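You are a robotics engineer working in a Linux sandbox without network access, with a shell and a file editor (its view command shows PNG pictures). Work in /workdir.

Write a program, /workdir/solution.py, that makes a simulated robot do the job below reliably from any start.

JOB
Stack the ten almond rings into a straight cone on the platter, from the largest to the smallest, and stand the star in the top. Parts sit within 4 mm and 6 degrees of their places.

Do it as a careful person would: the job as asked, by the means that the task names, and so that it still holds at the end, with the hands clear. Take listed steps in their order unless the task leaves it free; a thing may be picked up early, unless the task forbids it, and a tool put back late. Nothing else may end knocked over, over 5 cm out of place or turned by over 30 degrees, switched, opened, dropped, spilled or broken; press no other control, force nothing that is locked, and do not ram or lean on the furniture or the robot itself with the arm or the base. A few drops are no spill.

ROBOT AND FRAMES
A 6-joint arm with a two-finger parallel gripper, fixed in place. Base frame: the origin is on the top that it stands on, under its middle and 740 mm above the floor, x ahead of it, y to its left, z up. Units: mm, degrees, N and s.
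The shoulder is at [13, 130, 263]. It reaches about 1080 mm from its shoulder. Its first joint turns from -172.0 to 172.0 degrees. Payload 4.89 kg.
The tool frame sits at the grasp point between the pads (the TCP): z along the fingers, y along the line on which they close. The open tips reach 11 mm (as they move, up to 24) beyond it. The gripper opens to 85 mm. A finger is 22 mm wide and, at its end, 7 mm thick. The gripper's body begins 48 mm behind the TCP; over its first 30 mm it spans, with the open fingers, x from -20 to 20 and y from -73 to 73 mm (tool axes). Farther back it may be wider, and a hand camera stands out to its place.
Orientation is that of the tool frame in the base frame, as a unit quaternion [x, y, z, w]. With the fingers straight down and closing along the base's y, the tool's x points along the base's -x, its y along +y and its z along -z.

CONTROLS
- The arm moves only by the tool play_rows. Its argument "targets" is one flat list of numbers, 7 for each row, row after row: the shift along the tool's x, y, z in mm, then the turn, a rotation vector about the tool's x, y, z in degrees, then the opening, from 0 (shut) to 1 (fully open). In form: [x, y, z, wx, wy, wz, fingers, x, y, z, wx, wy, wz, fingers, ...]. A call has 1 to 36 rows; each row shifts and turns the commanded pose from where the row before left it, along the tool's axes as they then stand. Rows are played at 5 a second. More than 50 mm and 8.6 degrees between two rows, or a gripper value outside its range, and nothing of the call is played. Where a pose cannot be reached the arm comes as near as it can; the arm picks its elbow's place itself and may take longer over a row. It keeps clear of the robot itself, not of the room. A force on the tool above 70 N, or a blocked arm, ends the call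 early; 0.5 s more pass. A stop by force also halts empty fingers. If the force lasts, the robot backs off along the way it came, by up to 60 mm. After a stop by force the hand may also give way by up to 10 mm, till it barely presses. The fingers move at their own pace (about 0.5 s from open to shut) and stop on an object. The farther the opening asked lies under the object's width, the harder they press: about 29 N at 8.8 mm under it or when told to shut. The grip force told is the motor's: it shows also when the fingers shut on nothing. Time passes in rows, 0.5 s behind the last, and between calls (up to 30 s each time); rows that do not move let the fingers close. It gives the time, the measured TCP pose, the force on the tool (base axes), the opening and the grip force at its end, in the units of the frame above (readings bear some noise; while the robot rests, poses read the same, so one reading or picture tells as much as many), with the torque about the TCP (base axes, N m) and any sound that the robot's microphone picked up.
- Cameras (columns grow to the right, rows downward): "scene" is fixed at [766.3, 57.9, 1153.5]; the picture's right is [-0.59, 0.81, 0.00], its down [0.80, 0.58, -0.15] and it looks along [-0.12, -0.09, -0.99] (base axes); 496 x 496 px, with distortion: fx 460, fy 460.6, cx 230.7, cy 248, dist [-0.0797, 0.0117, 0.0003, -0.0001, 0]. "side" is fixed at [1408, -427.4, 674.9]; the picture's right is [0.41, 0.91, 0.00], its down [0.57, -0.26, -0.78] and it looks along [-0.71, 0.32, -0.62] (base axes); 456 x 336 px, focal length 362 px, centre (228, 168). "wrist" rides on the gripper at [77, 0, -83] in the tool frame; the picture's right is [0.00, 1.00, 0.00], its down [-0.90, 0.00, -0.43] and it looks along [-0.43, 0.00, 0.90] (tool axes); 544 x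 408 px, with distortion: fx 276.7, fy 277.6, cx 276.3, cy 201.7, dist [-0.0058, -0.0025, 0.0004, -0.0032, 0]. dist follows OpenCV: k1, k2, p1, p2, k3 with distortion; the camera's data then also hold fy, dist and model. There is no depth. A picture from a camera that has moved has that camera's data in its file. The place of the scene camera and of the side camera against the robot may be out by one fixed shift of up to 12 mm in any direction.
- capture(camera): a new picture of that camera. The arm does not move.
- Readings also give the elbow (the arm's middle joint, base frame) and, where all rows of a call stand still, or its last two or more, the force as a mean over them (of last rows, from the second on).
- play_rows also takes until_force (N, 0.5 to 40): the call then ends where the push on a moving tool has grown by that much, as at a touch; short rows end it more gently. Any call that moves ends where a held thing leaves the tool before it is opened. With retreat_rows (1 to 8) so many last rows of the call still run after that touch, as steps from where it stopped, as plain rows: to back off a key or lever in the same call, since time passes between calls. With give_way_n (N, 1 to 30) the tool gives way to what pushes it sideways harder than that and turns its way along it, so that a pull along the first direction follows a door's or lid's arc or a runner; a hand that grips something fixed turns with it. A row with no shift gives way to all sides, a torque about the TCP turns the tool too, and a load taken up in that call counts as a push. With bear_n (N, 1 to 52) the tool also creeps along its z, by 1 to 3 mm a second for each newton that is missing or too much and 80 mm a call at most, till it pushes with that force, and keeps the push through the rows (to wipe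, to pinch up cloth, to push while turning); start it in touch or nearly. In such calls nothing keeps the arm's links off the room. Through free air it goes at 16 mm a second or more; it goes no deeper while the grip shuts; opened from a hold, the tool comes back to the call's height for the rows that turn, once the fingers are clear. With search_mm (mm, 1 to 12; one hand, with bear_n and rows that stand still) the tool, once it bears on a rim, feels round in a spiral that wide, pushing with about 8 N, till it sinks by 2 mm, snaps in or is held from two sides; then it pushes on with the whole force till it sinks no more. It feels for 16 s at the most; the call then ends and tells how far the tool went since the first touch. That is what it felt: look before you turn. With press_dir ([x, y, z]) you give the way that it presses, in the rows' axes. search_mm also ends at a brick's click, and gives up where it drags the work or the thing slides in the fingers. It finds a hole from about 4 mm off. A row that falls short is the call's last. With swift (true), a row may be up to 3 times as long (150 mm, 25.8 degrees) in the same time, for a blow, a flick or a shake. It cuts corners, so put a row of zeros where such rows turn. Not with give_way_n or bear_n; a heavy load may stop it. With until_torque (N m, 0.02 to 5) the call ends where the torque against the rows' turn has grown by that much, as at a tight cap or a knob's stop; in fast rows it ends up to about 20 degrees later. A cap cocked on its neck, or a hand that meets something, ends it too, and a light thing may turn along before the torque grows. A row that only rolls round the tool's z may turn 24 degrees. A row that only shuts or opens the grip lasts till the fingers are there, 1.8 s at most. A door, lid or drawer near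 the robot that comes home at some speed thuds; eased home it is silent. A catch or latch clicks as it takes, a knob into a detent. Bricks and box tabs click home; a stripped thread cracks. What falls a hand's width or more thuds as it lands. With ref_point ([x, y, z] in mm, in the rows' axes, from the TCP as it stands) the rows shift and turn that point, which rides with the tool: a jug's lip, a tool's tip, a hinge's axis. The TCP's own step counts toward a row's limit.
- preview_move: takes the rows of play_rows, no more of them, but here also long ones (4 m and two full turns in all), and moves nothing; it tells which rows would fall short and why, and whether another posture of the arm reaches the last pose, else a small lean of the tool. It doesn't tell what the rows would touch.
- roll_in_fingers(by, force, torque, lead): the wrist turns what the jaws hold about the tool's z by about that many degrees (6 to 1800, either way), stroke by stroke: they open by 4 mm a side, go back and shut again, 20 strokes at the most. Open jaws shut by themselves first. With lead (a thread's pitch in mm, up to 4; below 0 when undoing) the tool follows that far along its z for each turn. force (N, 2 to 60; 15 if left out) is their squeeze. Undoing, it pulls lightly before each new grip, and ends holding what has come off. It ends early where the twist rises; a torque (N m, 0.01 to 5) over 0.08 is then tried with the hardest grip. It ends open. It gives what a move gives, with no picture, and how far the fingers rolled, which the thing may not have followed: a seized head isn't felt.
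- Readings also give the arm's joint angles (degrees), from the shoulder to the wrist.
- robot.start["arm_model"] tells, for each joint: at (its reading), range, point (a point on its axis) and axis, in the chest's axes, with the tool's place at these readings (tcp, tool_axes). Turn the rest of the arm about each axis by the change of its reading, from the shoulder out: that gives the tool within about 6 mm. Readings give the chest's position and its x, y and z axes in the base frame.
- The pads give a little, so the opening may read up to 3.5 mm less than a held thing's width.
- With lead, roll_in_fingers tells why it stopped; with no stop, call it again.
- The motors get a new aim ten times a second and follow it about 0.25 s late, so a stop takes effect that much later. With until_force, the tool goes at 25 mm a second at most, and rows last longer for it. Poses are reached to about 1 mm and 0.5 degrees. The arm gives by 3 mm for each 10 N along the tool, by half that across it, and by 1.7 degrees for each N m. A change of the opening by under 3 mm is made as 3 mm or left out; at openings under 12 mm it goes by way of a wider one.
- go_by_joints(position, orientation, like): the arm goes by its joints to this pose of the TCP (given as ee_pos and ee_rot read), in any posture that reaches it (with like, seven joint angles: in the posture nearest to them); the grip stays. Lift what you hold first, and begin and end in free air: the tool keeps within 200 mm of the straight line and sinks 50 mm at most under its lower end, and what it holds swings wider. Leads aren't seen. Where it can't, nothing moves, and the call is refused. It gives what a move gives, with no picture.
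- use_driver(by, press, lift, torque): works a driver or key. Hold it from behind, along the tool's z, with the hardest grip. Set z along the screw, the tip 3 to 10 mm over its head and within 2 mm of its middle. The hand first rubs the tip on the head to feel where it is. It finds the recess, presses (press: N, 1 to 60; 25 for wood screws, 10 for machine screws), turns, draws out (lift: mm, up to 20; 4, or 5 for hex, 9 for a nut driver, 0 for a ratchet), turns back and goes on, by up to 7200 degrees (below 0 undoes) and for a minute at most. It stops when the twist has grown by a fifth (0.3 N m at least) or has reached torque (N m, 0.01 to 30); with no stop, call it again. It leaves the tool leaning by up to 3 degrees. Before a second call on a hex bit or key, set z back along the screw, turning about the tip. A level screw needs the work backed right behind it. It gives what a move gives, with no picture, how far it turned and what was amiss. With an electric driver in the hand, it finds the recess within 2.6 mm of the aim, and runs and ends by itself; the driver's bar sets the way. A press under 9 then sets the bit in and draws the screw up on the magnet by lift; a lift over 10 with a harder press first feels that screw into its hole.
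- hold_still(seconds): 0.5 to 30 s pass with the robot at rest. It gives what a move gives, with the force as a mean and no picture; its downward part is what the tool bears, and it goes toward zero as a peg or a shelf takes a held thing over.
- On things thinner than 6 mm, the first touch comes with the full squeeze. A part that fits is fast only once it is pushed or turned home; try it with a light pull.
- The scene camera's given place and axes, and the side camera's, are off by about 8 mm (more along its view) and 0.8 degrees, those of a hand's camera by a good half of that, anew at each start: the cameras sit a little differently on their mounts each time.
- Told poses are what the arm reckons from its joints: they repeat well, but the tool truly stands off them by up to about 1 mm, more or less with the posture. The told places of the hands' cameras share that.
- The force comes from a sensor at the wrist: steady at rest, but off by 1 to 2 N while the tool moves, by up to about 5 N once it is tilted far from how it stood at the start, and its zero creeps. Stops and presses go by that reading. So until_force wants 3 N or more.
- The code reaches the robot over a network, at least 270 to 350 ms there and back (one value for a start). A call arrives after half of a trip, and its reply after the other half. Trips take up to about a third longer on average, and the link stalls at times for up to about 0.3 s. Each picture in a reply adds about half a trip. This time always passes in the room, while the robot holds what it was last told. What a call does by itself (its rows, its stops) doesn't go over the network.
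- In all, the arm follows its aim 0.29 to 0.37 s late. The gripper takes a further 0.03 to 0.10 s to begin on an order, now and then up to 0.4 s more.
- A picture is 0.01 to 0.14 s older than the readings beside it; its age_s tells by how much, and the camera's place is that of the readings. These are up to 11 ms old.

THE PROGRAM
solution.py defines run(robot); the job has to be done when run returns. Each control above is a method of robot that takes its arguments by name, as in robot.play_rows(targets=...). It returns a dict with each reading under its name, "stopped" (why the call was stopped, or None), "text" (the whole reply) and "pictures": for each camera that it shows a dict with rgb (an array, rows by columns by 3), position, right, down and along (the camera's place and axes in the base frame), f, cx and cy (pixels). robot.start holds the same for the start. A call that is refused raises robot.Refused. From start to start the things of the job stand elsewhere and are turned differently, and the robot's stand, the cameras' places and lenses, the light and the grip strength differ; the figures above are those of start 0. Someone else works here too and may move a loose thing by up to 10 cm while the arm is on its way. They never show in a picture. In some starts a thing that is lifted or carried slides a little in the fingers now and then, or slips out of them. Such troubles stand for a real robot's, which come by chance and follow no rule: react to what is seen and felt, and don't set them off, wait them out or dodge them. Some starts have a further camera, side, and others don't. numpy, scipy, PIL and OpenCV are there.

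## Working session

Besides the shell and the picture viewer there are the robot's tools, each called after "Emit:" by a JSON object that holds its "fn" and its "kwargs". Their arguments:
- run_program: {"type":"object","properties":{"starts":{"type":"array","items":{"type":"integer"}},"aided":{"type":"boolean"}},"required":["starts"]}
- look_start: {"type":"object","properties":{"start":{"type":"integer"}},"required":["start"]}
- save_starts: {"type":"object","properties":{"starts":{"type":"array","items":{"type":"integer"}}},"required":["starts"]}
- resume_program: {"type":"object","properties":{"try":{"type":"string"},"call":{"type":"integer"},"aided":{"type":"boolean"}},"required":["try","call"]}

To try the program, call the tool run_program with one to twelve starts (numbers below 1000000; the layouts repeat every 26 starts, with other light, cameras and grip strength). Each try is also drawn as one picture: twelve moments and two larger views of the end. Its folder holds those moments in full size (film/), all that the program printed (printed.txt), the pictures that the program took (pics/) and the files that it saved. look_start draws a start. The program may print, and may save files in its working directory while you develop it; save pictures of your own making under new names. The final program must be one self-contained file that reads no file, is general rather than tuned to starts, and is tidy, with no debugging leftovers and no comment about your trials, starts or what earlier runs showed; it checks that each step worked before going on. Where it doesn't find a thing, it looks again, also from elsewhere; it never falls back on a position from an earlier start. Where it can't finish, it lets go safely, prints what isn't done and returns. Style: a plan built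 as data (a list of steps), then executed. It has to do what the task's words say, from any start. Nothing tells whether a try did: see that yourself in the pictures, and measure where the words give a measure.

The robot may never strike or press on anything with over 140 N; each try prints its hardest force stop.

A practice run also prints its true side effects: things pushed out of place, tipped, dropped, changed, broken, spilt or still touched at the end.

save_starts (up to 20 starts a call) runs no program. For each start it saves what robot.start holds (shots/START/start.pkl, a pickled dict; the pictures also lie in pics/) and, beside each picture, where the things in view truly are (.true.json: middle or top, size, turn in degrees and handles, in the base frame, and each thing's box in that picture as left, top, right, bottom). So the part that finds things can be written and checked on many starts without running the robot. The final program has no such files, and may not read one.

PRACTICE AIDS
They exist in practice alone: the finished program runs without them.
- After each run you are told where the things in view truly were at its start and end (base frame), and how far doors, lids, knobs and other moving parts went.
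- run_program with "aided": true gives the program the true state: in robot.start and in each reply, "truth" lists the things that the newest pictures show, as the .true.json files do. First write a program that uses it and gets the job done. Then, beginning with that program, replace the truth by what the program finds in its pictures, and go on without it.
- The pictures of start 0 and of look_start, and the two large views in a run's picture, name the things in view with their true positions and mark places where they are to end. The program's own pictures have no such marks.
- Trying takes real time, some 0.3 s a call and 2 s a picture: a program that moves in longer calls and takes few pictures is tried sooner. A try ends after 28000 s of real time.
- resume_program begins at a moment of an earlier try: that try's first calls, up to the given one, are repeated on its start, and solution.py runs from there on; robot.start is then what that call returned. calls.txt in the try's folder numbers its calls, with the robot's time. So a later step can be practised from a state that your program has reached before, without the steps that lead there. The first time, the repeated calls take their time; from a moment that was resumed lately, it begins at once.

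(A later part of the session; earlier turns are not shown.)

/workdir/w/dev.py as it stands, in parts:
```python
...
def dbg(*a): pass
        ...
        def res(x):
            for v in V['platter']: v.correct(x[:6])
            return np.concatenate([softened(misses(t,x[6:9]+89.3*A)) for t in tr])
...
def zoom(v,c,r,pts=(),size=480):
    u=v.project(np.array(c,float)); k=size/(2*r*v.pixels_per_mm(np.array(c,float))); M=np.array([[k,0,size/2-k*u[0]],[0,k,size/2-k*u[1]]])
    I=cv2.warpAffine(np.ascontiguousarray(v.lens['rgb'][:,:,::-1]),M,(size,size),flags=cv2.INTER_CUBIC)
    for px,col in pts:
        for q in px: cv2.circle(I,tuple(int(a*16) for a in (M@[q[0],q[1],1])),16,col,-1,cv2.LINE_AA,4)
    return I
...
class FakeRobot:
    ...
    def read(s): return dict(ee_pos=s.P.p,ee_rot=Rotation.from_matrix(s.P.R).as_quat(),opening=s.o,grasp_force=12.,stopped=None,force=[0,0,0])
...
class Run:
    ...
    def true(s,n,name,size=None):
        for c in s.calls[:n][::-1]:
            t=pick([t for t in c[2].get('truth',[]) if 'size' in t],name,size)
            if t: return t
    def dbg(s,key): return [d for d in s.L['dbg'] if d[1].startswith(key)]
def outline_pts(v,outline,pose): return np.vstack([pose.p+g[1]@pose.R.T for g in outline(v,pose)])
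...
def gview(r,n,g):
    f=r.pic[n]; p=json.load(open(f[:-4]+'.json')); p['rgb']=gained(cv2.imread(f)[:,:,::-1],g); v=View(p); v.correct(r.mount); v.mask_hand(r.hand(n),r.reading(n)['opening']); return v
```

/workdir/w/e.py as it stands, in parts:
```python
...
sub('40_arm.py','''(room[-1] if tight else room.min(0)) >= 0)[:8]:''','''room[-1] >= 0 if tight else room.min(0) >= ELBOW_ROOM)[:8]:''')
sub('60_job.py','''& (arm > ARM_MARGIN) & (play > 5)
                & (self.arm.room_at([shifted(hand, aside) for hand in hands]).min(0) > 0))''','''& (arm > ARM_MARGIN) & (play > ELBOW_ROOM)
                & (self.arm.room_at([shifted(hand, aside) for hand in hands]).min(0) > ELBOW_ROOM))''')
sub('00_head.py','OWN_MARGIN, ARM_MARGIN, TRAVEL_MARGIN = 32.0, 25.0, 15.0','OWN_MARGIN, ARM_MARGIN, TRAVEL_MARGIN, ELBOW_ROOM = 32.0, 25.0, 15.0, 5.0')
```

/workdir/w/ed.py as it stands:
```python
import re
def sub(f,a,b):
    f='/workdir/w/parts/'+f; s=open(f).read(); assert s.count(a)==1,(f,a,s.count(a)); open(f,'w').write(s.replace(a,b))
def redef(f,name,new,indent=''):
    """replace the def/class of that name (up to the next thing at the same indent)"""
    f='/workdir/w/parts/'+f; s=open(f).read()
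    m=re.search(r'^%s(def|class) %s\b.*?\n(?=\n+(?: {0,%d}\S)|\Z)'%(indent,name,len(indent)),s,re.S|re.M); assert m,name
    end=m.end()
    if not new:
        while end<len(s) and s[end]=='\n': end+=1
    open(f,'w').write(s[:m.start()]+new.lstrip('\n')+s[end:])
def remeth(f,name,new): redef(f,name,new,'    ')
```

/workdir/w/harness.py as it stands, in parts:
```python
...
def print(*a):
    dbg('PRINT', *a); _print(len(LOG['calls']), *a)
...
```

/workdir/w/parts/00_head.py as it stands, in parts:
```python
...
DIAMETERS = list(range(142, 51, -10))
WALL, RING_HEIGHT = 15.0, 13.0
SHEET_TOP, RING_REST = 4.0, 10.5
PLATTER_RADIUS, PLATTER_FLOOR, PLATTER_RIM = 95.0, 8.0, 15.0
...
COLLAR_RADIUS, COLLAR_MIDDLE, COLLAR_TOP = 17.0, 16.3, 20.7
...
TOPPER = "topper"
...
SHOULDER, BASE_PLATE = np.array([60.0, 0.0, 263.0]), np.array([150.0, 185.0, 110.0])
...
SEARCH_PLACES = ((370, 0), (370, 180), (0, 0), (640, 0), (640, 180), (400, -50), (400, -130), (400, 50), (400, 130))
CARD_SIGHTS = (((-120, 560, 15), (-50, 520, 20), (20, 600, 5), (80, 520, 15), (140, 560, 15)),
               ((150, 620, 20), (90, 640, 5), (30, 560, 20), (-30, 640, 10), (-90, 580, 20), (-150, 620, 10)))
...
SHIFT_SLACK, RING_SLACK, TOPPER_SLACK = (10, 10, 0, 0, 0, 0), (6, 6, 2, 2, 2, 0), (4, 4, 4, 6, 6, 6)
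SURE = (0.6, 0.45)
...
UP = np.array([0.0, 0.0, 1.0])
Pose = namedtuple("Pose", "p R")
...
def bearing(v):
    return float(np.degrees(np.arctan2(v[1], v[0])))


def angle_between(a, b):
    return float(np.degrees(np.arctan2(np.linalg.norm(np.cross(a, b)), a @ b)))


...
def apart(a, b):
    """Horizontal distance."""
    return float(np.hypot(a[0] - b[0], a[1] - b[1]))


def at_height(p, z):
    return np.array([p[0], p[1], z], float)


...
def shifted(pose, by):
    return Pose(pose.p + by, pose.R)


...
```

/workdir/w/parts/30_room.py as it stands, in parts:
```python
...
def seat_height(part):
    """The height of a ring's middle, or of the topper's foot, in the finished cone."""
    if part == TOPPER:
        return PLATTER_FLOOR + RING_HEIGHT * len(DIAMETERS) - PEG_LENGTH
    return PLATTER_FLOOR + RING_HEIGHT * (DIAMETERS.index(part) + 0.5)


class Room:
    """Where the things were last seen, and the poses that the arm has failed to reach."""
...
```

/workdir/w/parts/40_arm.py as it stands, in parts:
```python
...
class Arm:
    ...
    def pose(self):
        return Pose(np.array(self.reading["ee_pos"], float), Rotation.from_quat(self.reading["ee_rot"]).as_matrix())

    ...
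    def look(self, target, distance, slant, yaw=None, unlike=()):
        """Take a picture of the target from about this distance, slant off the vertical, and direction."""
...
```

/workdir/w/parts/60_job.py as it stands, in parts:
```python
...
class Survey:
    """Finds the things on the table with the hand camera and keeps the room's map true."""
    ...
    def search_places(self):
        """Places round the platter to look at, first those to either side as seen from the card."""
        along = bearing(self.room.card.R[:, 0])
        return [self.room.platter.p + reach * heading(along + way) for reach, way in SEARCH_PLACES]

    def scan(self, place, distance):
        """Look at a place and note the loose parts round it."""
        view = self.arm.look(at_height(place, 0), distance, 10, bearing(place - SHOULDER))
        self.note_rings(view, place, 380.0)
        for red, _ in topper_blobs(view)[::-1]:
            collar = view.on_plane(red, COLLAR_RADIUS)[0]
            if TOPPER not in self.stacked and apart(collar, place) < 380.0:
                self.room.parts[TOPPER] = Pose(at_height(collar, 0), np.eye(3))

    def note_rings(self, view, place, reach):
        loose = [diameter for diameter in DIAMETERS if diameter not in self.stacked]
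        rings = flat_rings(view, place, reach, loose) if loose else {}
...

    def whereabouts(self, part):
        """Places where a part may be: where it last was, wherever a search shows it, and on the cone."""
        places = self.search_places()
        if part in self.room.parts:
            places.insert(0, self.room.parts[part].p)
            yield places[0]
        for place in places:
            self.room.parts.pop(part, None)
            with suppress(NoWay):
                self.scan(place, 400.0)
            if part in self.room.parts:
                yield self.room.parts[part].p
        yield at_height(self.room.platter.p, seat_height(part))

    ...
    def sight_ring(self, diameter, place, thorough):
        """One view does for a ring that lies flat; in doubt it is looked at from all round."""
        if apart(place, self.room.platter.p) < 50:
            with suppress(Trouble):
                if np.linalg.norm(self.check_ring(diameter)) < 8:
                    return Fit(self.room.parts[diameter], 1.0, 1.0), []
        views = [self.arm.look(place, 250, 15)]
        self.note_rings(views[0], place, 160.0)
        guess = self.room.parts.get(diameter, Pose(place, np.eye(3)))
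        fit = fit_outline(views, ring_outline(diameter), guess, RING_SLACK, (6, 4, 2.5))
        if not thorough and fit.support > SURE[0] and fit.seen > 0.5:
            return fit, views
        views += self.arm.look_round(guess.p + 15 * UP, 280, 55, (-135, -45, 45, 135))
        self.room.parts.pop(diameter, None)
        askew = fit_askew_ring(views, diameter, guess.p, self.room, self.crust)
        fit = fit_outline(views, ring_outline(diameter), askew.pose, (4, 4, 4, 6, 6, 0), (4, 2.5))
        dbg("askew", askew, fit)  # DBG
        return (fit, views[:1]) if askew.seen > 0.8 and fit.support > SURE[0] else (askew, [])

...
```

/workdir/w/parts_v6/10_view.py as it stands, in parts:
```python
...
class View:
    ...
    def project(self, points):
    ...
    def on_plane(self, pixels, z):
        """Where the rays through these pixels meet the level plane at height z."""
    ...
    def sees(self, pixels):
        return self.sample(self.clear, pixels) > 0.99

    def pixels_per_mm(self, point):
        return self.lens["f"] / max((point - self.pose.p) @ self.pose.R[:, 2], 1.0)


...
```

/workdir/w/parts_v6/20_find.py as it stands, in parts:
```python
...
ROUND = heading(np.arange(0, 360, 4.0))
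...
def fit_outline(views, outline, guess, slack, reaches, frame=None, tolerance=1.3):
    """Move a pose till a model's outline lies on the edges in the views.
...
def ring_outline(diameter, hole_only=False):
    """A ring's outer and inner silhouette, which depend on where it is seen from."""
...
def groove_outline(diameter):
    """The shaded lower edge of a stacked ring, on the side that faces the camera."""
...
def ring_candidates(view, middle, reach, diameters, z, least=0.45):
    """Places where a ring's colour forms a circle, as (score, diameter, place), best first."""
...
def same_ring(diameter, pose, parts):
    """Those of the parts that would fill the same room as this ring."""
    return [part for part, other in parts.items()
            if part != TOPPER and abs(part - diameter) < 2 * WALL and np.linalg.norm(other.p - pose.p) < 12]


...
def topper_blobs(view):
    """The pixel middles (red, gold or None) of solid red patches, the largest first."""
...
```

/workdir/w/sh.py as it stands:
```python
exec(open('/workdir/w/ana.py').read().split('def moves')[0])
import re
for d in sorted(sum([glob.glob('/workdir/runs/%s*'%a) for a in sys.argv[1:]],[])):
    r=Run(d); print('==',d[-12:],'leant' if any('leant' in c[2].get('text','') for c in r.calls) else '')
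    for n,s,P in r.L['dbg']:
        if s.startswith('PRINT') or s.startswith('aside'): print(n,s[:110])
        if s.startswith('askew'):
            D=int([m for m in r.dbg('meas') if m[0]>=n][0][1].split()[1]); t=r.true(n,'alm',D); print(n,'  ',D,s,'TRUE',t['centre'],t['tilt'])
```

```bash
cd /workdir/w && cat > t73.py <<'E'
exec(open('/workdir/w/dev.py').read())
from multiprocessing import Pool
def flat2(view,cands,reaches,least=0.7):
    fits=[(d,fit_outline([view],ring_outline(d),Pose(p,np.eye(3)),SHIFT_SLACK,reaches)) for _,d,p in cands[:25]]
    rings={}
    for d,fit in sorted(fits,key=lambda i:-i[1].support*i[1].seen):
        if fit.support>least and fit.support*fit.seen>0.5 and not same_ring(d,fit.pose,rings): rings.setdefault(d,fit.pose)
    return rings
VAR=[((6,4,3),0.7),((9,6,4,3),0.7),((9,6,4,3),0.62),((11,8,5,3),0.7)]
def one(d):
    r=Run(d); res=[]
    if not r.dbg('map') or not r.dbg('mount'): return res
    m=r.dbg('map')[0][0]; ns=[n for n in sorted(r.pic) if n<=m][-2:]
    if d.endswith('026_start90'): ns+=[182,184,186,188,191,193,195,197,199]
    for n in ns:
      for g in ((1,) if d.endswith('90') else (1,2.5)):
        v=gview(r,n,g); mid=v.on_plane([[v.lens['cx'],v.lens['cy']-40]],0)[0]
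        c=ring_candidates(v,mid,380,DIAMETERS if n<100 else [72,62,52],RING_REST)
        T={D:r.true(n,'alm',D) for D in DIAMETERS}
        T={D:np.array(t['centre']) for D,t in T.items() if t and t['centre'][2]<12 and apart(t['centre'],r.platter.p)>50}
        vis={D for D,p in T.items() if apart(p,mid)<370 and v.sees(v.project(p+D/2*ROUND)).mean()>0.85}
        row=[]
        for re_,least in VAR:
            R=flat2(v,c,re_,least)
            ok={D for D,p in R.items() if D in T and apart(p.p,T[D])<7}
            row.append((sorted(vis-ok),sorted(set(R)-ok)))
        leads=[(round(s,2),D,p[:2].round()) for s,D,p in c if s>0.5 and min([apart(p,q) for q in T.values()]+[apart(p,r.platter.p)-60])>25]
        res.append((d[-12:],n,g,len(vis),row,leads))
    return res
ds=sorted(glob.glob('/workdir/runs/02[2-6]_*')+glob.glob('/workdir/runs/017_*'))
with Pool(2) as p: R=sum(p.map(one,ds),[])
for x in R:
    if any(a or b for a,b in x[4]) or x[5]: print(x)
print(sum(x[3] for x in R),[(sum(len(x[4][k][0]) for x in R),sum(len(x[4][k][1]) for x in R)) for k in range(len(VAR))])
E
time python3 t73.py | cut -c1-260
```

```text
('/017_start68', 27, 2.5, 5, [([52], []), ([52], []), ([52], []), ([52], [])], [])
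('/017_start68', 29, 2.5, 4, [([72], []), ([72], []), ([72], []), ([72], [])], [])
('/017_start70', 29, 2.5, 5, [([62, 72, 92], []), ([62, 72, 92], []), ([62, 72, 92], []), ([62, 72, 92], [])], [])
('022_start220', 27, 2.5, 5, [([52], []), ([52], []), ([52], []), ([52], [])], [])
('022_start220', 29, 2.5, 4, [([72], []), ([72], []), ([72], []), ([72], [])], [])
('/022_start76', 27, 2.5, 5, [([52], []), ([52], []), ([52], []), ([52], [])], [])
('/022_start76', 29, 2.5, 4, [([62], []), ([62], []), ([62], []), ([62], [])], [])
('/022_start87', 27, 1, 4, [([], []), ([], []), ([], []), ([], [])], [(0.52, 52, array([1013.,  209.]))])
('/022_start87', 27, 2.5, 4, [([52], []), ([52], []), ([52], []), ([52], [])], [(0.58, 52, array([1013.,  209.]))])
('/022_start90', 27, 1, 5, [([52], []), ([52], []), ([52], []), ([52], [])], [])
('/022_start90', 29, 1, 5, [([72], []), ([72], []), ([72], []), ([72], [])], [])
('/023_start78', 29, 2.5, 4, [([72], []), ([72], []), ([], []), ([72], [])], [])
('/023_start80', 27, 2.5, 5, [([], []), ([], []), ([], []), ([], [])], [(0.51, 52, array([270., 437.]))])
('/023_start81', 29, 2.5, 4, [([62, 72], []), ([62, 72], []), ([62, 72], []), ([62, 72], [])], [])
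('024_start100', 29, 2.5, 5, [([72], []), ([72], []), ([72], []), ([72], [])], [])
('024_start101', 29, 2.5, 5, [([62, 72], []), ([62, 72], []), ([62, 72], [52]), ([62, 72], [])], [])
('/025_start84', 27, 2.5, 5, [([], []), ([], []), ([], []), ([], [])], [(0.5, 52, array([252., 409.]))])
('026_start105', 29, 2.5, 4, [([72], []), ([72], []), ([72], []), ([72], [])], [])
('026_start106', 27, 1, 5, [([], []), ([], []), ([], []), ([], [])], [(0.53, 52, array([272., 437.]))])
('026_start106', 27, 2.5, 5, [([], []), ([], []), ([], []), ([], [])], [(0.53, 52, array([272., 437.]))])
('026_start110', 29, 2.5, 4, [([62, 72], []), ([62, 72], []), ([62, 72], [52]), ([62, 72], [])], [])
('/026_start90', 27, 1, 5, [([52], []), ([52], []), ([52], []), ([52], [])], [])
('/026_start90', 29, 1, 5, [([72], []), ([72], []), ([72], []), ([72], [])], [])
('/026_start90', 182, 1, 1, [([52], []), ([52], []), ([52], []), ([52], [])], [])
('/026_start90', 191, 1, 2, [([72], []), ([72], []), ([72], []), ([72], [])], [])
('/026_start90', 195, 1, 1, [([72], []), ([72], []), ([72], []), ([72], [])], [])
('/026_start90', 197, 1, 1, [([52], []), ([52], []), ([52], []), ([52], [])], [])
479 [(27, 0), (27, 0), (26, 2), (27, 0)]
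real	2m1.412s
user	3m33.024s
sys	0m2.537s
```

```bash
cd /workdir/w && cat > t74.py <<'E'
exec(open('/workdir/w/dev.py').read())
from multiprocessing import Pool
def one(d):
    r=Run(d); res=[]
    for n,s,P in r.dbg('meas'):
        if 'topper' in s or n not in r.pic: continue
        D=int(s.split()[1]); pose=Pose(*P[2])
        for g in (1,2.5):
            v=gview(r,n,g)
            if v.pixels_per_mm(pose.p)<0.8 or angle_between(v.pose.p-pose.p,UP)>35: continue
            own=fit_outline([v],ring_outline(D),shifted(pose,np.array([4,4,0])),RING_SLACK,(6,4,2.5)).support
            w=max(fit_outline([v],ring_outline(D+k),shifted(pose,o),RING_SLACK,(6,4,2.5)).support for k in (-10,10) if D+k in DIAMETERS for o in (np.array([4,0,0]),np.array([-3,3,0])))
            res.append((round(w,2),round(own,2),D,g,d[-9:]))
    return res
ds=sorted(glob.glob('/workdir/runs/02[26]_*'))
with Pool(2) as p: R=sum(p.map(one,ds),[])
print(len(R)); print(sorted(R)[-20:]); print(sorted(R,key=lambda x:x[1])[:20])
E
time python3 t74.py
```

```text
202
[(0.72, 0.93, 112, 1, '_start107'), (0.72, 0.94, 132, 1, '_start220'), (0.72, 0.94, 142, 1, '_start220'), (0.73, 0.93, 122, 1, '_start108'), (0.73, 0.93, 142, 1, '_start108'), (0.74, 0.93, 132, 1, '2_start76'), (0.74, 0.94, 132, 1, '_start106'), (0.74, 0.94, 132, 2.5, '_start106'), (0.74, 0.94, 142, 2.5, '_start105'), (0.77, 0.93, 132, 1, '2_start87'), (0.78, 0.93, 142, 2.5, '_start106'), (0.79, 0.92, 122, 1, '_start105'), (0.79, 0.92, 132, 2.5, '_start107'), (0.79, 0.93, 142, 1, '_start106'), (0.79, 0.94, 142, 1, '2_start76'), (0.79, 0.94, 142, 1, '2_start87'), (0.87, 0.93, 132, 1, '_start105'), (0.87, 0.93, 132, 2.5, '_start105'), (0.88, 0.93, 132, 1, '_start110'), (0.9, 0.92, 132, 1, '_start107')]
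[(0.44, 0.7, 72, 2.5, '6_start90'), (0.29, 0.73, 52, 2.5, '6_start90'), (0.48, 0.76, 122, 2.5, '6_start90'), (0.45, 0.77, 82, 2.5, '6_start90'), (0.49, 0.78, 122, 2.5, '2_start90'), (0.4, 0.78, 92, 2.5, '6_start90'), (0.52, 0.81, 102, 2.5, '2_start76'), (0.39, 0.81, 102, 2.5, '2_start90'), (0.36, 0.81, 102, 2.5, '6_start90'), (0.4, 0.82, 92, 2.5, '2_start90'), (0.5, 0.82, 132, 2.5, '6_start90'), (0.51, 0.83, 132, 2.5, '2_start90'), (0.38, 0.83, 102, 2.5, '2_start90'), (0.54, 0.83, 92, 1, '6_start90'), (0.53, 0.85, 92, 2.5, '2_start76'), (0.48, 0.86, 102, 2.5, '2_start87'), (0.43, 0.86, 142, 2.5, '2_start90'), (0.43, 0.86, 72, 2.5, '_start110'), (0.4, 0.86, 142, 2.5, '6_start90'), (0.44, 0.86, 82, 1, '6_start90')]
real	0m19.867s
user	0m32.316s
sys	0m0.511s
```

```bash
cd /workdir/w && python3 - <<'E'
exec(open('ed.py').read())
sub('60_job.py','''        if not thorough and fit.support > SURE[0] and fit.seen > 0.5:
''','''        if not thorough and fit.support > SURE[0] and fit.seen > 0.5 and abs(fit.pose.p[2] - RING_REST) < 5:
''')
remeth('60_job.py','scan','''
    def scan(self, place, distance):
        """Look at a place and note the loose parts round it."""
        view = self.arm.look(at_height(place, 0), distance, 10, bearing(place - SHOULDER))
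        self.note_rings(view, place, SCAN_REACH)
        for red, _ in topper_blobs(view)[::-1]:
            collar = view.on_plane(red, COLLAR_RADIUS)[0]
            if TOPPER not in self.stacked and apart(collar, place) < SCAN_REACH:
                self.room.parts[TOPPER] = Pose(at_height(collar, 0), np.eye(3))
        return view
''')
remeth('60_job.py','whereabouts','''
    def hints(self, view, place, diameter):
        """Places where a view shows something like this ring, too faintly to tell, and nothing known lies."""
        known = [pose.p for part, pose in self.room.parts.items() if part != TOPPER and abs(part - diameter) < 2 * WALL]
        found = ring_candidates(view, place, SCAN_REACH, [diameter - 10, diameter], RING_REST, 0.4)
        return [spot for _, _, spot in found
                if apart(spot, self.room.platter.p) > PLATTER_RADIUS and all(apart(spot, p) > 25 for p in known)]

    def whereabouts(self, part):
        """Places where a part may be: where it last was, wherever a search shows it, and on the cone."""
        places = self.search_places()
        if part in self.room.parts:
            places.insert(0, self.room.parts[part].p)
            yield places[0]
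        for place in places:
            self.room.parts.pop(part, None)
            with suppress(NoWay):
                view = self.scan(place, 400.0)
                if part in self.room.parts:
                    yield self.room.parts[part].p
                elif part != TOPPER:
                    yield from self.hints(view, place, part)[:1]
        yield at_height(self.room.platter.p, seat_height(part))
''')
sub('00_head.py','''CARD_SIGHTS =''','''SCAN_REACH = 380.0
CARD_SIGHTS =''')
E
cat > t75.py <<'E'
exec(open('/workdir/w/dev.py').read())
from multiprocessing import Pool
def one(d):
    r=Run(d); res=[]
    if not r.dbg('map') or not r.dbg('mount'): return res
    m=r.dbg('map')[0][0]; ns=[n for n in sorted(r.pic) if n<=m][-2:]
    if d.endswith('026_start90'): ns+=[182,184,186,188,191,193,195,197,199]
    for n in ns:
      for g in ((1,) if d.endswith('90') else (1,2.5)):
        v=gview(r,n,g); mid=v.on_plane([[v.lens['cx'],v.lens['cy']-40]],0)[0]
        T={D:r.true(n,'alm',D) for D in DIAMETERS}
        T={D:np.array(t['centre']) for D,t in T.items() if t}
        class A: pass
        a=A(); a.room=Room(); a.room.platter=r.platter; sv=Survey(a)
        for D in (52,62,72,102):
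            a.room.parts={k:Pose(p,np.eye(3)) for k,p in T.items() if k!=D}
            vis=D in T and apart(T[D],mid)<370 and v.sees(v.project(T[D]+D/2*ROUND)).mean()>0.85 and apart(T[D],r.platter.p)>50
            h=sv.hints(v,mid,D)[:1]
            res.append((d[-9:],n,g,D,bool(vis),'none' if not h else 'right' if D in T and apart(h[0],T[D])<15 else 'false',h[0][:2].round() if h else ''))
    return res
ds=sorted(glob.glob('/workdir/runs/02[2-6]_*'))
with Pool(2) as p: R=sum(p.map(one,ds),[])
from collections import Counter
print(sorted(Counter((x[3],x[4],x[5]) for x in R).items()))
for x in R:
    if x[4] and x[5]!='right': print(x)
E
time python3 t75.py
```

```text
[((52, False, 'false'), 3), ((52, False, 'none'), 44), ((52, True, 'false'), 6), ((52, True, 'none'), 1), ((52, True, 'right'), 35), ((62, False, 'false'), 16), ((62, False, 'none'), 30), ((62, True, 'right'), 43), ((72, False, 'false'), 9), ((72, False, 'none'), 38), ((72, True, 'right'), 42), ((102, False, 'none'), 49), ((102, False, 'right'), 2), ((102, True, 'right'), 38)]
('_start220', 27, 2.5, 52, True, 'false', array([630., 417.]))
('2_start76', 27, 2.5, 52, True, 'false', array([572., 357.]))
('2_start87', 27, 2.5, 52, True, 'false', array([1013.,  209.]))
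('2_start90', 27, 1, 52, True, 'false', array([630., 420.]))
('5_start82', 27, 2.5, 52, True, 'false', array([602.,  59.]))
('6_start90', 27, 1, 52, True, 'false', array([625., 415.]))
('6_start90', 197, 1, 52, True, 'none', '')/workdir/w/parts/10_view.py:99: RuntimeWarning: invalid value encountered in divide
  kernel /= kernel.sum()
/workdir/w/parts/10_view.py:99: RuntimeWarning: invalid value encountered in divide
  kernel /= kernel.sum()

real	1m34.969s
user	2m36.169s
sys	0m3.120s
```

```bash
cd /workdir/w && python3 - <<'E'
exec(open('ed.py').read())
sub('60_job.py','''        found = ring_candidates(view, place, SCAN_REACH, [diameter - 10, diameter], RING_REST, 0.4)
''','''        found = ring_candidates(view, place, SCAN_REACH, {diameter, max(diameter - 10, DIAMETERS[-1])}, RING_REST, 0.4)
''')
E
python3 t75.py; ./build.sh
```

```text
[((52, False, 'false'), 2), ((52, False, 'none'), 45), ((52, True, 'false'), 1), ((52, True, 'none'), 6), ((52, True, 'right'), 35), ((62, False, 'false'), 16), ((62, False, 'none'), 30), ((62, True, 'right'), 43), ((72, False, 'false'), 9), ((72, False, 'none'), 38), ((72, True, 'right'), 42), ((102, False, 'none'), 49), ((102, False, 'right'), 2), ((102, True, 'right'), 38)]
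('_start220', 27, 2.5, 52, True, 'none', '')
('2_start76', 27, 2.5, 52, True, 'none', '')
('2_start87', 27, 2.5, 52, True, 'false', array([1013.,  209.]))
('2_start90', 27, 1, 52, True, 'none', '')
('6_start90', 27, 1, 52, True, 'none', '')
('6_start90', 182, 1, 52, True, 'none', '')
('6_start90', 197, 1, 52, True, 'none', '')
1656 solution.py
```

Emit:
{"fn": "run_program", "kwargs": {"starts": [90,113,116,111,121,128], "aided": true}}

```text
start 90: the program ran to its end; ended at 2232 s after 985 calls; force stops 0; side effects: none; picture: runs/029_start90/film.png
truly, at the start (base frame, mm): red rimmed platter middle [599.0, -3.0, 7.0], turned 45.0 degrees; almond ring middle [336.0, -230.0, 10.0], turned 45.0 degrees; almond ring middle [845.0, 266.0, 10.0], turned 78.0 degrees; almond ring middle [834.0, 45.0, 10.0], turned 115.0 degrees; almond ring middle [440.0, -112.0, 10.0], turned 156.0 degrees; almond ring middle [723.0, 167.0, 10.0], turned -171.0 degrees; almond ring middle [548.0, -193.0, 10.0], turned -47.0 degrees; almond ring middle [925.0, 146.0, 10.0], turned -97.0 degrees; almond ring middle [412.0, -431.0, 10.0], turned 53.0 degrees; almond ring middle [336.0, -230.0, 10.0], turned -19.0 degrees; almond ring middle [845.0, 266.0, 10.0], turned 14.0 degrees; star topper middle [1105.0, 190.0, 19.0], turned 155.0 degrees; leaflet middle [500.0, 267.0, 133.0], turned 41.0 degrees; sweet bun middle [95.0, 459.0, 286.0]; chocolate cookie middle [90.0, 435.0, 119.0], turned 39.0 degrees; cherry cookie middle [149.0, 503.0, 119.0], turned 57.0 degrees
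truly, at the end (base frame, mm): red rimmed platter middle [599.0, -3.0, 7.0], turned 45.0 degrees; almond ring middle [598.0, -3.0, 14.0], turned 59.0 degrees; almond ring middle [600.0, -3.0, 27.0], turned 63.0 degrees; almond ring middle [599.0, -2.0, 40.0], turned 127.0 degrees; almond ring middle [599.0, -5.0, 53.0], turned -176.0 degrees; almond ring middle [599.0, -3.0, 66.0], turned 176.0 degrees; almond ring middle [600.0, -3.0, 79.0], turned -153.0 degrees; almond ring middle [599.0, -3.0, 92.0], turned -111.0 degrees; almond ring middle [599.0, -3.0, 105.0], turned 119.0 degrees; almond ring middle [599.0, -3.0, 118.0], turned -31.0 degrees; almond ring middle [600.0, -4.0, 131.0], turned 59.0 degrees; star topper middle [1105.0, 190.0, 19.0], turned 155.0 degrees; leaflet middle [500.0, 267.0, 133.0], turned 41.0 degrees; lined cookie sheet middle [438.0, -233.0, 7.0], turned 45.0 degrees
80 stack the 122 mm ring: stopped in row 5: the held thing left the tool; the commanded pose is now the measured one
127 stack the 112 mm ring: it has been moved
354 check that the cone is straight: the 52 mm ring had left its place
394 stack the 52 mm ring: the ring is not on the cone
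476 stack the 52 mm ring: the fingers found nothing
534 stack the 52 mm ring: the ring is not on the cone
598 stack the 62 mm ring: it is not to be found
660 stack the 62 mm ring: it is not to be found
700 stack the 62 mm ring: it is not to be found
762 stack the 62 mm ring: the fingers found nothing
824 stack the 62 mm ring: it is not to be found
885 stack the 62 mm ring: it is not to be found
934 stack the 62 mm ring: it is not to be found
982 stack the 62 mm ring: it is not to be found
985 Not done: stack the 62 mm ring; stack the 52 mm ring; check that the cone is straight; stand the star in the top; check that the cone is straight; take the hand clear

start 113: the program ran to its end; ended at 682 s after 351 calls; force stops 0; side effects: none; picture: runs/029_start113/film.png
truly, at the start (base frame, mm): red rimmed platter middle [605.0, -11.0, 7.0], turned 45.0 degrees; almond ring middle [336.0, -230.0, 10.0], turned 45.0 degrees; almond ring middle [819.0, 263.0, 10.0], turned 81.0 degrees; almond ring middle [822.0, 42.0, 10.0], turned 118.0 degrees; almond ring middle [440.0, -112.0, 10.0], turned 156.0 degrees; almond ring middle [703.0, 157.0, 10.0], turned -168.0 degrees; almond ring middle [506.0, -323.0, 10.0], turned -140.0 degrees; almond ring middle [907.0, 149.0, 10.0], turned -94.0 degrees; almond ring middle [458.0, -441.0, 10.0], turned -16.0 degrees; almond ring middle [336.0, -230.0, 10.0], turned -19.0 degrees; almond ring middle [819.0, 263.0, 10.0], turned 17.0 degrees; star topper middle [989.0, 220.0, 33.0], turned 133.0 degrees; lined cookie sheet middle [438.0, -233.0, 7.0], turned 45.0 degrees; leaflet middle [468.0, 220.0, 133.0], turned 43.0 degrees
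truly, at the end (base frame, mm): red rimmed platter middle [605.0, -11.0, 7.0], turned 45.0 degrees; almond ring middle [604.0, -11.0, 14.0], turned 60.0 degrees; almond ring middle [605.0, -10.0, 27.0], turned 66.0 degrees; almond ring middle [604.0, -10.0, 40.0], turned 119.0 degrees; almond ring middle [605.0, -10.0, 53.0], turned 164.0 degrees; almond ring middle [604.0, -13.0, 66.0], turned 179.0 degrees; almond ring middle [603.0, -12.0, 79.0], turned 86.0 degrees; almond ring middle [605.0, -13.0, 92.0], turned -109.0 degrees; almond ring middle [604.0, -12.0, 105.0], turned -121.0 degrees; almond ring middle [604.0, -12.0, 118.0], turned -31.0 degrees; almond ring middle [603.0, -11.0, 131.0], turned 22.0 degrees; star topper middle [604.0, -10.0, 159.0], turned 117.0 degrees; leaflet middle [468.0, 220.0, 133.0], turned 43.0 degrees; lined cookie sheet middle [438.0, -233.0, 7.0], turned 45.0 degrees
106 stack the 112 mm ring: stopped in row 5: the held thing left the tool; the commanded pose is now the measured one
178 stack the 92 mm ring: it has been moved
351 The cone is stacked and the star stands in its top.

start 116: the program ran to its end; ended at 611 s after 321 calls; force stops 0; side effects: none; picture: runs/029_start116/film.png
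truly, at the start (base frame, mm): red rimmed platter middle [599.0, -3.0, 7.0], turned 45.0 degrees; almond ring middle [336.0, -230.0, 10.0], turned 45.0 degrees; almond ring middle [845.0, 266.0, 10.0], turned 78.0 degrees; almond ring middle [834.0, 45.0, 10.0], turned 115.0 degrees; almond ring middle [440.0, -112.0, 10.0], turned 156.0 degrees; almond ring middle [723.0, 167.0, 10.0], turned -171.0 degrees; almond ring middle [548.0, -193.0, 10.0], turned -47.0 degrees; almond ring middle [925.0, 146.0, 10.0], turned -97.0 degrees; almond ring middle [412.0, -431.0, 10.0], turned 53.0 degrees; almond ring middle [336.0, -230.0, 10.0], turned -19.0 degrees; almond ring middle [845.0, 266.0, 10.0], turned 14.0 degrees; star topper middle [1105.0, 190.0, 19.0], turned 155.0 degrees; leaflet middle [500.0, 267.0, 133.0], turned 41.0 degrees; lined cookie sheet middle [438.0, -233.0, 7.0], turned 45.0 degrees; lined cookie sheet middle [839.0, 162.0, 7.0], turned 41.0 degrees
truly, at the end (base frame, mm): red rimmed platter middle [599.0, -3.0, 7.0], turned 45.0 degrees; almond ring middle [599.0, -4.0, 14.0], turned 60.0 degrees; almond ring middle [599.0, -3.0, 27.0], turned 63.0 degrees; almond ring middle [600.0, -3.0, 40.0], turned 115.0 degrees; almond ring middle [600.0, -3.0, 53.0], turned 141.0 degrees; almond ring middle [599.0, -4.0, 66.0], turned 174.0 degrees; almond ring middle [599.0, -4.0, 79.0], turned -151.0 degrees; almond ring middle [599.0, -4.0, 92.0], turned -112.0 degrees; almond ring middle [599.0, -4.0, 105.0], turned 97.0 degrees; almond ring middle [599.0, -4.0, 118.0], turned 26.0 degrees; almond ring middle [601.0, -5.0, 131.0], turned -16.0 degrees; star topper middle [601.0, -5.0, 159.0], turned -149.0 degrees; leaflet middle [500.0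, 267.0, 133.0], turned 41.0 degrees
321 The cone is stacked and the star stands in its top.

start 111: the program ran to its end; ended at 560 s after 286 calls; force stops 0; side effects: none; picture: runs/029_start111/film.png
truly, at the start (base frame, mm): red rimmed platter middle [506.0, -32.0, 7.0], turned 135.0 degrees; almond ring middle [716.0, -310.0, 10.0], turned 135.0 degrees; almond ring middle [238.0, 192.0, 10.0], turned 172.0 degrees; almond ring middle [458.0, 196.0, 10.0], turned -151.0 degrees; almond ring middle [621.0, -166.0, 10.0], turned 125.0 degrees; almond ring middle [344.0, 77.0, 10.0], turned -77.0 degrees; almond ring middle [770.0, -59.0, 10.0], turned 86.0 degrees; almond ring middle [351.0, 280.0, 10.0], turned -3.0 degrees; almond ring middle [877.0, -152.0, 10.0], turned -139.0 degrees; almond ring middle [716.0, -310.0, 10.0], turned 71.0 degrees; almond ring middle [238.0, 192.0, 10.0], turned 108.0 degrees; star topper middle [296.0, 376.0, 33.0], turned 156.0 degrees; leaflet middle [325.0, -212.0, 133.0], turned 135.0 degrees; sweet bun middle [36.0, -542.0, 286.0]
truly, at the end (base frame, mm): red rimmed platter middle [506.0, -32.0, 7.0], turned 135.0 degrees; almond ring middle [507.0, -32.0, 14.0], turned 151.0 degrees; almond ring middle [506.0, -32.0, 27.0], turned 52.0 degrees; almond ring middle [506.0, -32.0, 40.0], turned 164.0 degrees; almond ring middle [505.0, -33.0, 53.0], turned 140.0 degrees; almond ring middle [506.0, -33.0, 66.0], turned -91.0 degrees; almond ring middle [506.0, -31.0, 79.0], turned 73.0 degrees; almond ring middle [507.0, -33.0, 92.0], turned -49.0 degrees; almond ring middle [506.0, -32.0, 105.0], turned -138.0 degrees; almond ring middle [506.0, -33.0, 118.0], turned 87.0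 degrees; almond ring middle [505.0, -32.0, 131.0], turned 62.0 degrees; star topper middle [505.0, -33.0, 159.0], turned -165.0 degrees; leaflet middle [325.0, -212.0, 133.0], turned 135.0 degrees; lined cookie sheet middle [342.0, 193.0, 7.0], turned 135.0 degrees
286 The cone is stacked and the star stands in its top.

start 121: the program ran to its end; ended at 610 s after 324 calls; force stops 0; side effects: none; picture: runs/029_start121/film.png
truly, at the start (base frame, mm): red rimmed platter middle [647.0, -32.0, 7.0], turned 135.0 degrees; almond ring middle [872.0, -294.0, 10.0], turned 132.0 degrees; almond ring middle [379.0, 212.0, 10.0], turned 165.0 degrees; almond ring middle [599.0, 191.0, 10.0], turned -158.0 degrees; almond ring middle [785.0, -153.0, 10.0], turned 144.0 degrees; almond ring middle [472.0, 85.0, 10.0], turned -84.0 degrees; almond ring middle [936.0, -78.0, 10.0], turned 116.0 degrees; almond ring middle [502.0, 287.0, 10.0], turned -10.0 degrees; almond ring middle [1070.0, -208.0, 10.0], turned 152.0 degrees; almond ring middle [872.0, -294.0, 10.0], turned 68.0 degrees; almond ring middle [379.0, 212.0, 10.0], turned 101.0 degrees; star topper middle [514.0, 402.0, 37.0], turned -18.0 degrees; leaflet middle [416.0, -174.0, 133.0], turned 138.0 degrees
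truly, at the end (base frame, mm): red rimmed platter middle [647.0, -32.0, 7.0], turned 135.0 degrees; almond ring middle [647.0, -32.0, 14.0], turned 147.0 degrees; almond ring middle [648.0, -32.0, 27.0], turned -165.0 degrees; almond ring middle [648.0, -31.0, 40.0], turned 172.0 degrees; almond ring middle [648.0, -32.0, 53.0], turned 144.0 degrees; almond ring middle [648.0, -32.0, 66.0], turned -115.0 degrees; almond ring middle [650.0, -32.0, 79.0], turned 115.0 degrees; almond ring middle [647.0, -32.0, 92.0], turned 35.0 degrees; almond ring middle [648.0, -32.0, 105.0], turned 166.0 degrees; almond ring middle [648.0, -31.0, 118.0], turned 83.0 degrees; almond ring middle [646.0, -31.0, 131.0], turned 128.0 degrees; star topper middle [647.0, -31.0, 159.0], turned -70.0 degrees; leaflet middle [416.0, -174.0, 133.0], turned 138.0 degrees; lined cookie sheet middle [483.0, 202.0, 7.0], turned 128.0 degrees
324 The cone is stacked and the star stands in its top.

start 128: the program ran to its end; ended at 545 s after 292 calls; force stops 0; side effects: none; picture: runs/029_start128/film.png
truly, at the start (base frame, mm): red rimmed platter middle [679.0, -1.0, 7.0], turned 132.0 degrees; almond ring middle [866.0, -301.0, 10.0], turned 135.0 degrees; almond ring middle [361.0, 202.0, 10.0], turned 164.0 degrees; almond ring middle [580.0, 177.0, 10.0], turned -159.0 degrees; almond ring middle [748.0, -197.0, 10.0], turned -114.0 degrees; almond ring middle [451.0, 74.0, 10.0], turned -85.0 degrees; almond ring middle [887.0, -83.0, 10.0], turned -155.0 degrees; almond ring middle [485.0, 274.0, 10.0], turned -11.0 degrees; almond ring middle [986.0, -180.0, 10.0], turned 34.0 degrees; almond ring middle [866.0, -301.0, 10.0], turned 71.0 degrees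; almond ring middle [361.0, 202.0, 10.0], turned 100.0 degrees; star topper middle [560.0, 352.0, 33.0], turned -130.0 degrees; lined cookie sheet middle [464.0, 190.0, 7.0], turned 127.0 degrees
truly, at the end (base frame, mm): red rimmed platter middle [679.0, -1.0, 7.0], turned 132.0 degrees; almond ring middle [678.0, -1.0, 14.0], turned 149.0 degrees; almond ring middle [679.0, -2.0, 27.0], turned -166.0 degrees; almond ring middle [680.0, -1.0, 40.0], turned -174.0 degrees; almond ring middle [680.0, -3.0, 53.0], turned -99.0 degrees; almond ring middle [679.0, -2.0, 66.0], turned -129.0 degrees; almond ring middle [679.0, -3.0, 79.0], turned -156.0 degrees; almond ring middle [680.0, -3.0, 92.0], turned -40.0 degrees; almond ring middle [680.0, -2.0, 105.0], turned -43.0 degrees; almond ring middle [679.0, -2.0, 118.0], turned 42.0 degrees; almond ring middle [679.0, -2.0, 131.0], turned 117.0 degrees; star topper middle [679.0, -2.0, 159.0], turned -165.0 degrees; leaflet middle [461.0, -229.0, 133.0], turned 136.0 degrees; lined cookie sheet middle [464.0, 190.0, 7.0], turned 127.0 degrees
292 The cone is stacked and the star stands in its top.
```

```bash
cd /workdir/w && python3 sh.py 029 | grep == ; sed -n '/^29[0-9] /,/^60[0-9] /p' ../runs/029_start90/dbg.txt | grep -vE " (plat|low) " | cut -c1-420 | head -64
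```

```text
== 029_start111 
== 029_start113 
== 029_start116 
== 029_start121 
== 029_start128 
== /029_start90 
291 grip 4.5 58.9 4.1
293 grip 8.1 57.3 14.1
296 inhand [503.2 -84.4 167.2] t0.1 <[503.3 -84.3 166.9] t1.3 s0.93 v0.84>
300 down 0.4 [-0.10 -0.20 0.00] [599.9 -2.7 118.8] t0.1
304 check <[599.8 -1.2 118.5] t0.0 s0.77 v1.00> 1.3
306 meas 52 <[844.2 266.7 10.4] t1.6 s0.88 v1.00>
309 hover <[844.1 266.9 10.7] t1.2 s0.87 v1.00> <[844.1 266.9 10.7] t1.2 s0.87 v1.00>
309 grasp [843.9 266.6 26.9] 2 52
312 grip 4.5 49.6 9.2
314 grip 6.0 49.3 11.5
317 inhand [680.6 86.8 179.9] t0.2 <[679.9 88.5 180.5] t0.9 s0.91 v0.83>
321 down 0.2 [0.10 0.10 -0.10] [598.8 -2.6 131.7] t0.0
325 check <[599.5 -2.7 131.5] t0.0 s0.67 v1.00> 1.1
331 cone <[598.8 -2.2 -0.38] t0.0 s0.74 v1.00> <[598.0 -1.0 15.3] t0.0 s0.66 v1.00> <[598.7 -1.0 26.9] t0.0 s0.86 v1.00> <[597.9 0.23 39.7] t0.0 s0.80 v1.00> <[598.6 -2.8 52.8] t0.0 s0.89 v1.00> <[597.6 -0.85 66.1] t0.0 s0.89 v1.00> <[598.7 -0.86 79.2] t0.0 s0.99 v1.00> <[597.8 -0.70 92.1] t0.0 s0.99 v1.00> <[597.5 -0.89 105.2] t0.0 s1.00 v1.00> <[598.1 -0.83 118.2] t0.0 s1.00 v1.00> <[596.5 1.4 131.1] t0.0 s1.00 v1.
337 cone <[598.8 -2.1 -0.33] t0.0 s0.73 v1.00> <[597.1 1.5 131.2] t0.0 s0.94 v1.00>
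339 check <[599.4 -2.8 131.5] t0.0 s0.60 v1.00> 1.3
341 grasp [599.4 -2.8 147.7] 0 52
344 grip 4.5 49.3 6.4
346 grip 7.1 48.3 12.5
347 aside [336.2 -228.5 10.5] t0.0 [336.2 -228.5 27.4] t179.7
354 PRINT check that the cone is straight: the 52 mm ring had left its place
365 askew <[335.8 -227.3 8.8] t5.3 s0.67 v0.86> <[336.4 -227.2 11.4] t2.1 s0.69 v1.00>
365 meas 52 <[336.4 -227.2 11.4] t2.1 s0.69 v1.00>
371 cone <[598.5 -2.1 -0.30] t0.0 s0.75 v1.00> <[597.9 -0.91 15.1] t0.0 s0.66 v1.00> <[598.6 -1.2 27.1] t0.0 s0.89 v1.00> <[597.6 0.21 39.8] t0.0 s0.84 v1.00> <[598.5 -3.0 52.9] t0.0 s0.89 v1.00> <[597.3 -1.0 66.1] t0.0 s0.94 v1.00> <[598.5 -1.2 79.1] t0.0 s1.00 v1.00> <[597.6 -0.71 92.2] t0.0 s1.00 v1.00> <[597.1 -1.1 105.2] t0.0 s1.00 v1.00> <[597.0 -0.73 118.2] t0.0 s1.00 v1.00>
373 check <[597.5 -2.2 118.5] t0.0 s0.86 v1.00> 1.2
375 meas 52 <[336.2 -227.1 10.6] t0.8 s0.91 v1.00>
378 hover <[336.1 -227.0 9.6] t0.8 s0.85 v1.00> <[336.1 -227.0 9.6] t0.8 s0.87 v1.00>
378 grasp [335.9 -227.0 25.8] 1 52
381 grip 4.5 48.3 5.8
383 grip 7.4 47.7 11.6
386 inhand [506.0 -80.6 179.5] t0.2 <[506.7 -81.1 179.7] t1.0 s0.78 v0.82>
390 down -1.0 [-0.20 0.20 2.2] [599.2 -2.2 130.5] t0.3
394 check <[598.7 -1.8 131.5] t0.0 s0.58 v1.00> 0.2
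394 PRINT stack the 52 mm ring: the ring is not on the cone
397 check <[598.8 -3.1 131.5] t0.0 s0.59 v1.00> 1.1
407 askew <[484.0 34.8 20.0] t28.6 s0.49 v0.74> <[486.5 38.5 15.4] t28.0 s0.12 v0.78>
407 meas 52 <[484.0 34.8 20.0] t28.6 s0.49 v0.74>
419 askew <[469.3 413.7 15.1] t30.9 s0.52 v0.68> <[468.4 413.1 18.8] t32.1 s0.16 v1.00>
419 meas 52 <[469.3 413.7 15.1] t30.9 s0.52 v0.68>
435 askew <[473.6 415.5 14.3] t30.0 s0.55 v0.66> <[477.5 417.9 13.5] t38.4 s0.17 v1.00>
435 meas 52 <[473.6 415.5 14.3] t30.0 s0.55 v0.66>
447 askew <[1116.4 287.0 28.0] t64.4 s0.58 v0.91> <[1112.4 287.6 30.4] t52.7 s0.14 v1.00>
447 meas 52 <[1116.4 287.0 28.0] t64.4 s0.58 v0.91>
466 askew <[728.4 507.9 162.8] t10.6 s0.82 v0.65> <[728.8 504.1 162.7] t5.3 s0.49 v0.51>
466 meas 52 <[728.4 507.9 162.8] t10.6 s0.82 v0.65>
468 grasp [728.8 505.0 178.8] 10 52
471 grip 4.5 47.7 0.1
473 grip 8.1 43.5 0.0
475 grip 10.8 41.6 0.0
476 PRINT stack the 52 mm ring: the fingers found nothing
487 askew <[786.2 558.3 144.0] t87.6 s0.44 v0.99> <[784.6 558.0 147.5] t92.1 s0.10 v1.00>
487 meas 52 <[786.2 558.3 144.0] t87.6 s0.44 v0.99>
505 askew <[475.4 419.4 14.7] t30.3 s0.51 v0.70> <[477.3 419.5 17.6] t29.1 s0.18 v1.00>
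505 meas 52 <[475.4 419.4 14.7] t30.3 s0.51 v0.70>
526 askew <[729.1 516.2 162.4] t8.4 s0.84 v0.66> <[730.7 508.2 162.5] t5.1 s0.44 v0.52>
526 meas 52 <[729.1 516.2 162.4] t8.4 s0.84 v0.66>
532 cone <[598.8 -2.0 -0.30] t0.0 s0.77 v1.00> <[598.2 -1.1 15.1] t0.0 s0.66 v1.00> <[599.0 -1.1 27.0] t0.0 s0.82 v1.00> <[597.9 0.21 39.8] t0.0 s0.85 v1.00> <[598.7 -2.8 52.9] t0.0 s0.89 v1.00> <[597.7 -0.73 66.1] t0.0 s0.90 v1.00> <[598.9 -0.96 79.2] t0.0 s1.00 v1.00> <[598.1 -0.39 92.2] t0.0 s0.99 v1.00> <[597.8 -0.56 105.2] t0.0 s1.00 v1.00> <[597.6 -0.34 118.2] t0.0 s1.00 v1.00>
534 check <[594.2 4.0 118.5] t0.0 s0.40 v1.00> 7.8
534 PRINT stack the 52 mm ring: the ring is not on the cone
537 check <[592.7 2.8 118.5] t0.0 s0.40 v1.00> 7.7
547 askew <[489.9 52.0 17.9] t35.7 s0.59 v0.71> <[491.4 52.3 20.3] t38.9 s0.18 v0.82>
547 meas 62 <[489.9 52.0 17.9] t35.7 s0.59 v0.71>
559 askew <[467.6 416.7 15.3] t20.7 s0.41 v0.59> <[468.2 416.8 15.3] t19.0 s0.19 v1.00>
559 meas 62 <[467.6 416.7 15.3] t20.7 s0.41 v0.59>
```

```bash
cd /workdir/w && cat > t76.py <<'E'
exec(open('/workdir/w/dev.py').read())
r=Run('/workdir/runs/029_start90')
out=[]
def tp(n,D): return Pose(np.array(r.true(n,'alm',D)['centre'],float)+[0,.7,0.5],np.eye(3))
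for n,D in ((304,62),(325,52),(394,52),(534,62)):
    v=r.view(n); P=tp(n,D)
    out.append(zoom(v,P.p,45,[(v.project(outline_pts(v,ring_outline(D,True),P))[::3],(255,0,0))],size=400))
o2=[]
for n in (327,329,331,333):
    v=r.view(n); P=tp(n,52)
    o2.append(zoom(v,P.p-[0,0,15],55,[(v.project(outline_pts(v,groove_outline(D),tp(n,D)))[::3],(255,0,0)) for D in (52,62,72)],size=400))
o3=[cv2.resize(cv2.imread(r.pic[n]),(400,300)) for n in (458,460,462,466)]
cv2.imwrite('v.png',np.vstack([np.hstack(out),np.hstack(o2),np.hstack(o3)]))
E
python3 t76.py; python3 - <<'E'
import glob,cv2,numpy as np,os
R={}
for d in sorted(glob.glob('/workdir/runs/0*')):
    fs=sorted(glob.glob(d+'/pics/0[1-4]*_wrist.png'))[:8]
    if len(fs)>3: R[int(d.split('start')[1])]=round(float(np.median([(cv2.imread(f)[...,2]>252).mean() for f in fs])),2)
print(len(R),sorted(R.items(),key=lambda x:-x[1])[:25])
E
```

```text
52 [(90, 0.58), (109, 0.22), (76, 0.06), (83, 0.04), (87, 0.04), (81, 0.04), (82, 0.04), (121, 0.04), (55, 0.03), (62, 0.03), (52, 0.02), (60, 0.02), (101, 0.02), (110, 0.02), (68, 0.01), (100, 0.01), (0, 0.0), (2, 0.0), (7, 0.0), (53, 0.0), (56, 0.0), (64, 0.0), (54, 0.0), (57, 0.0), (58, 0.0)]
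```

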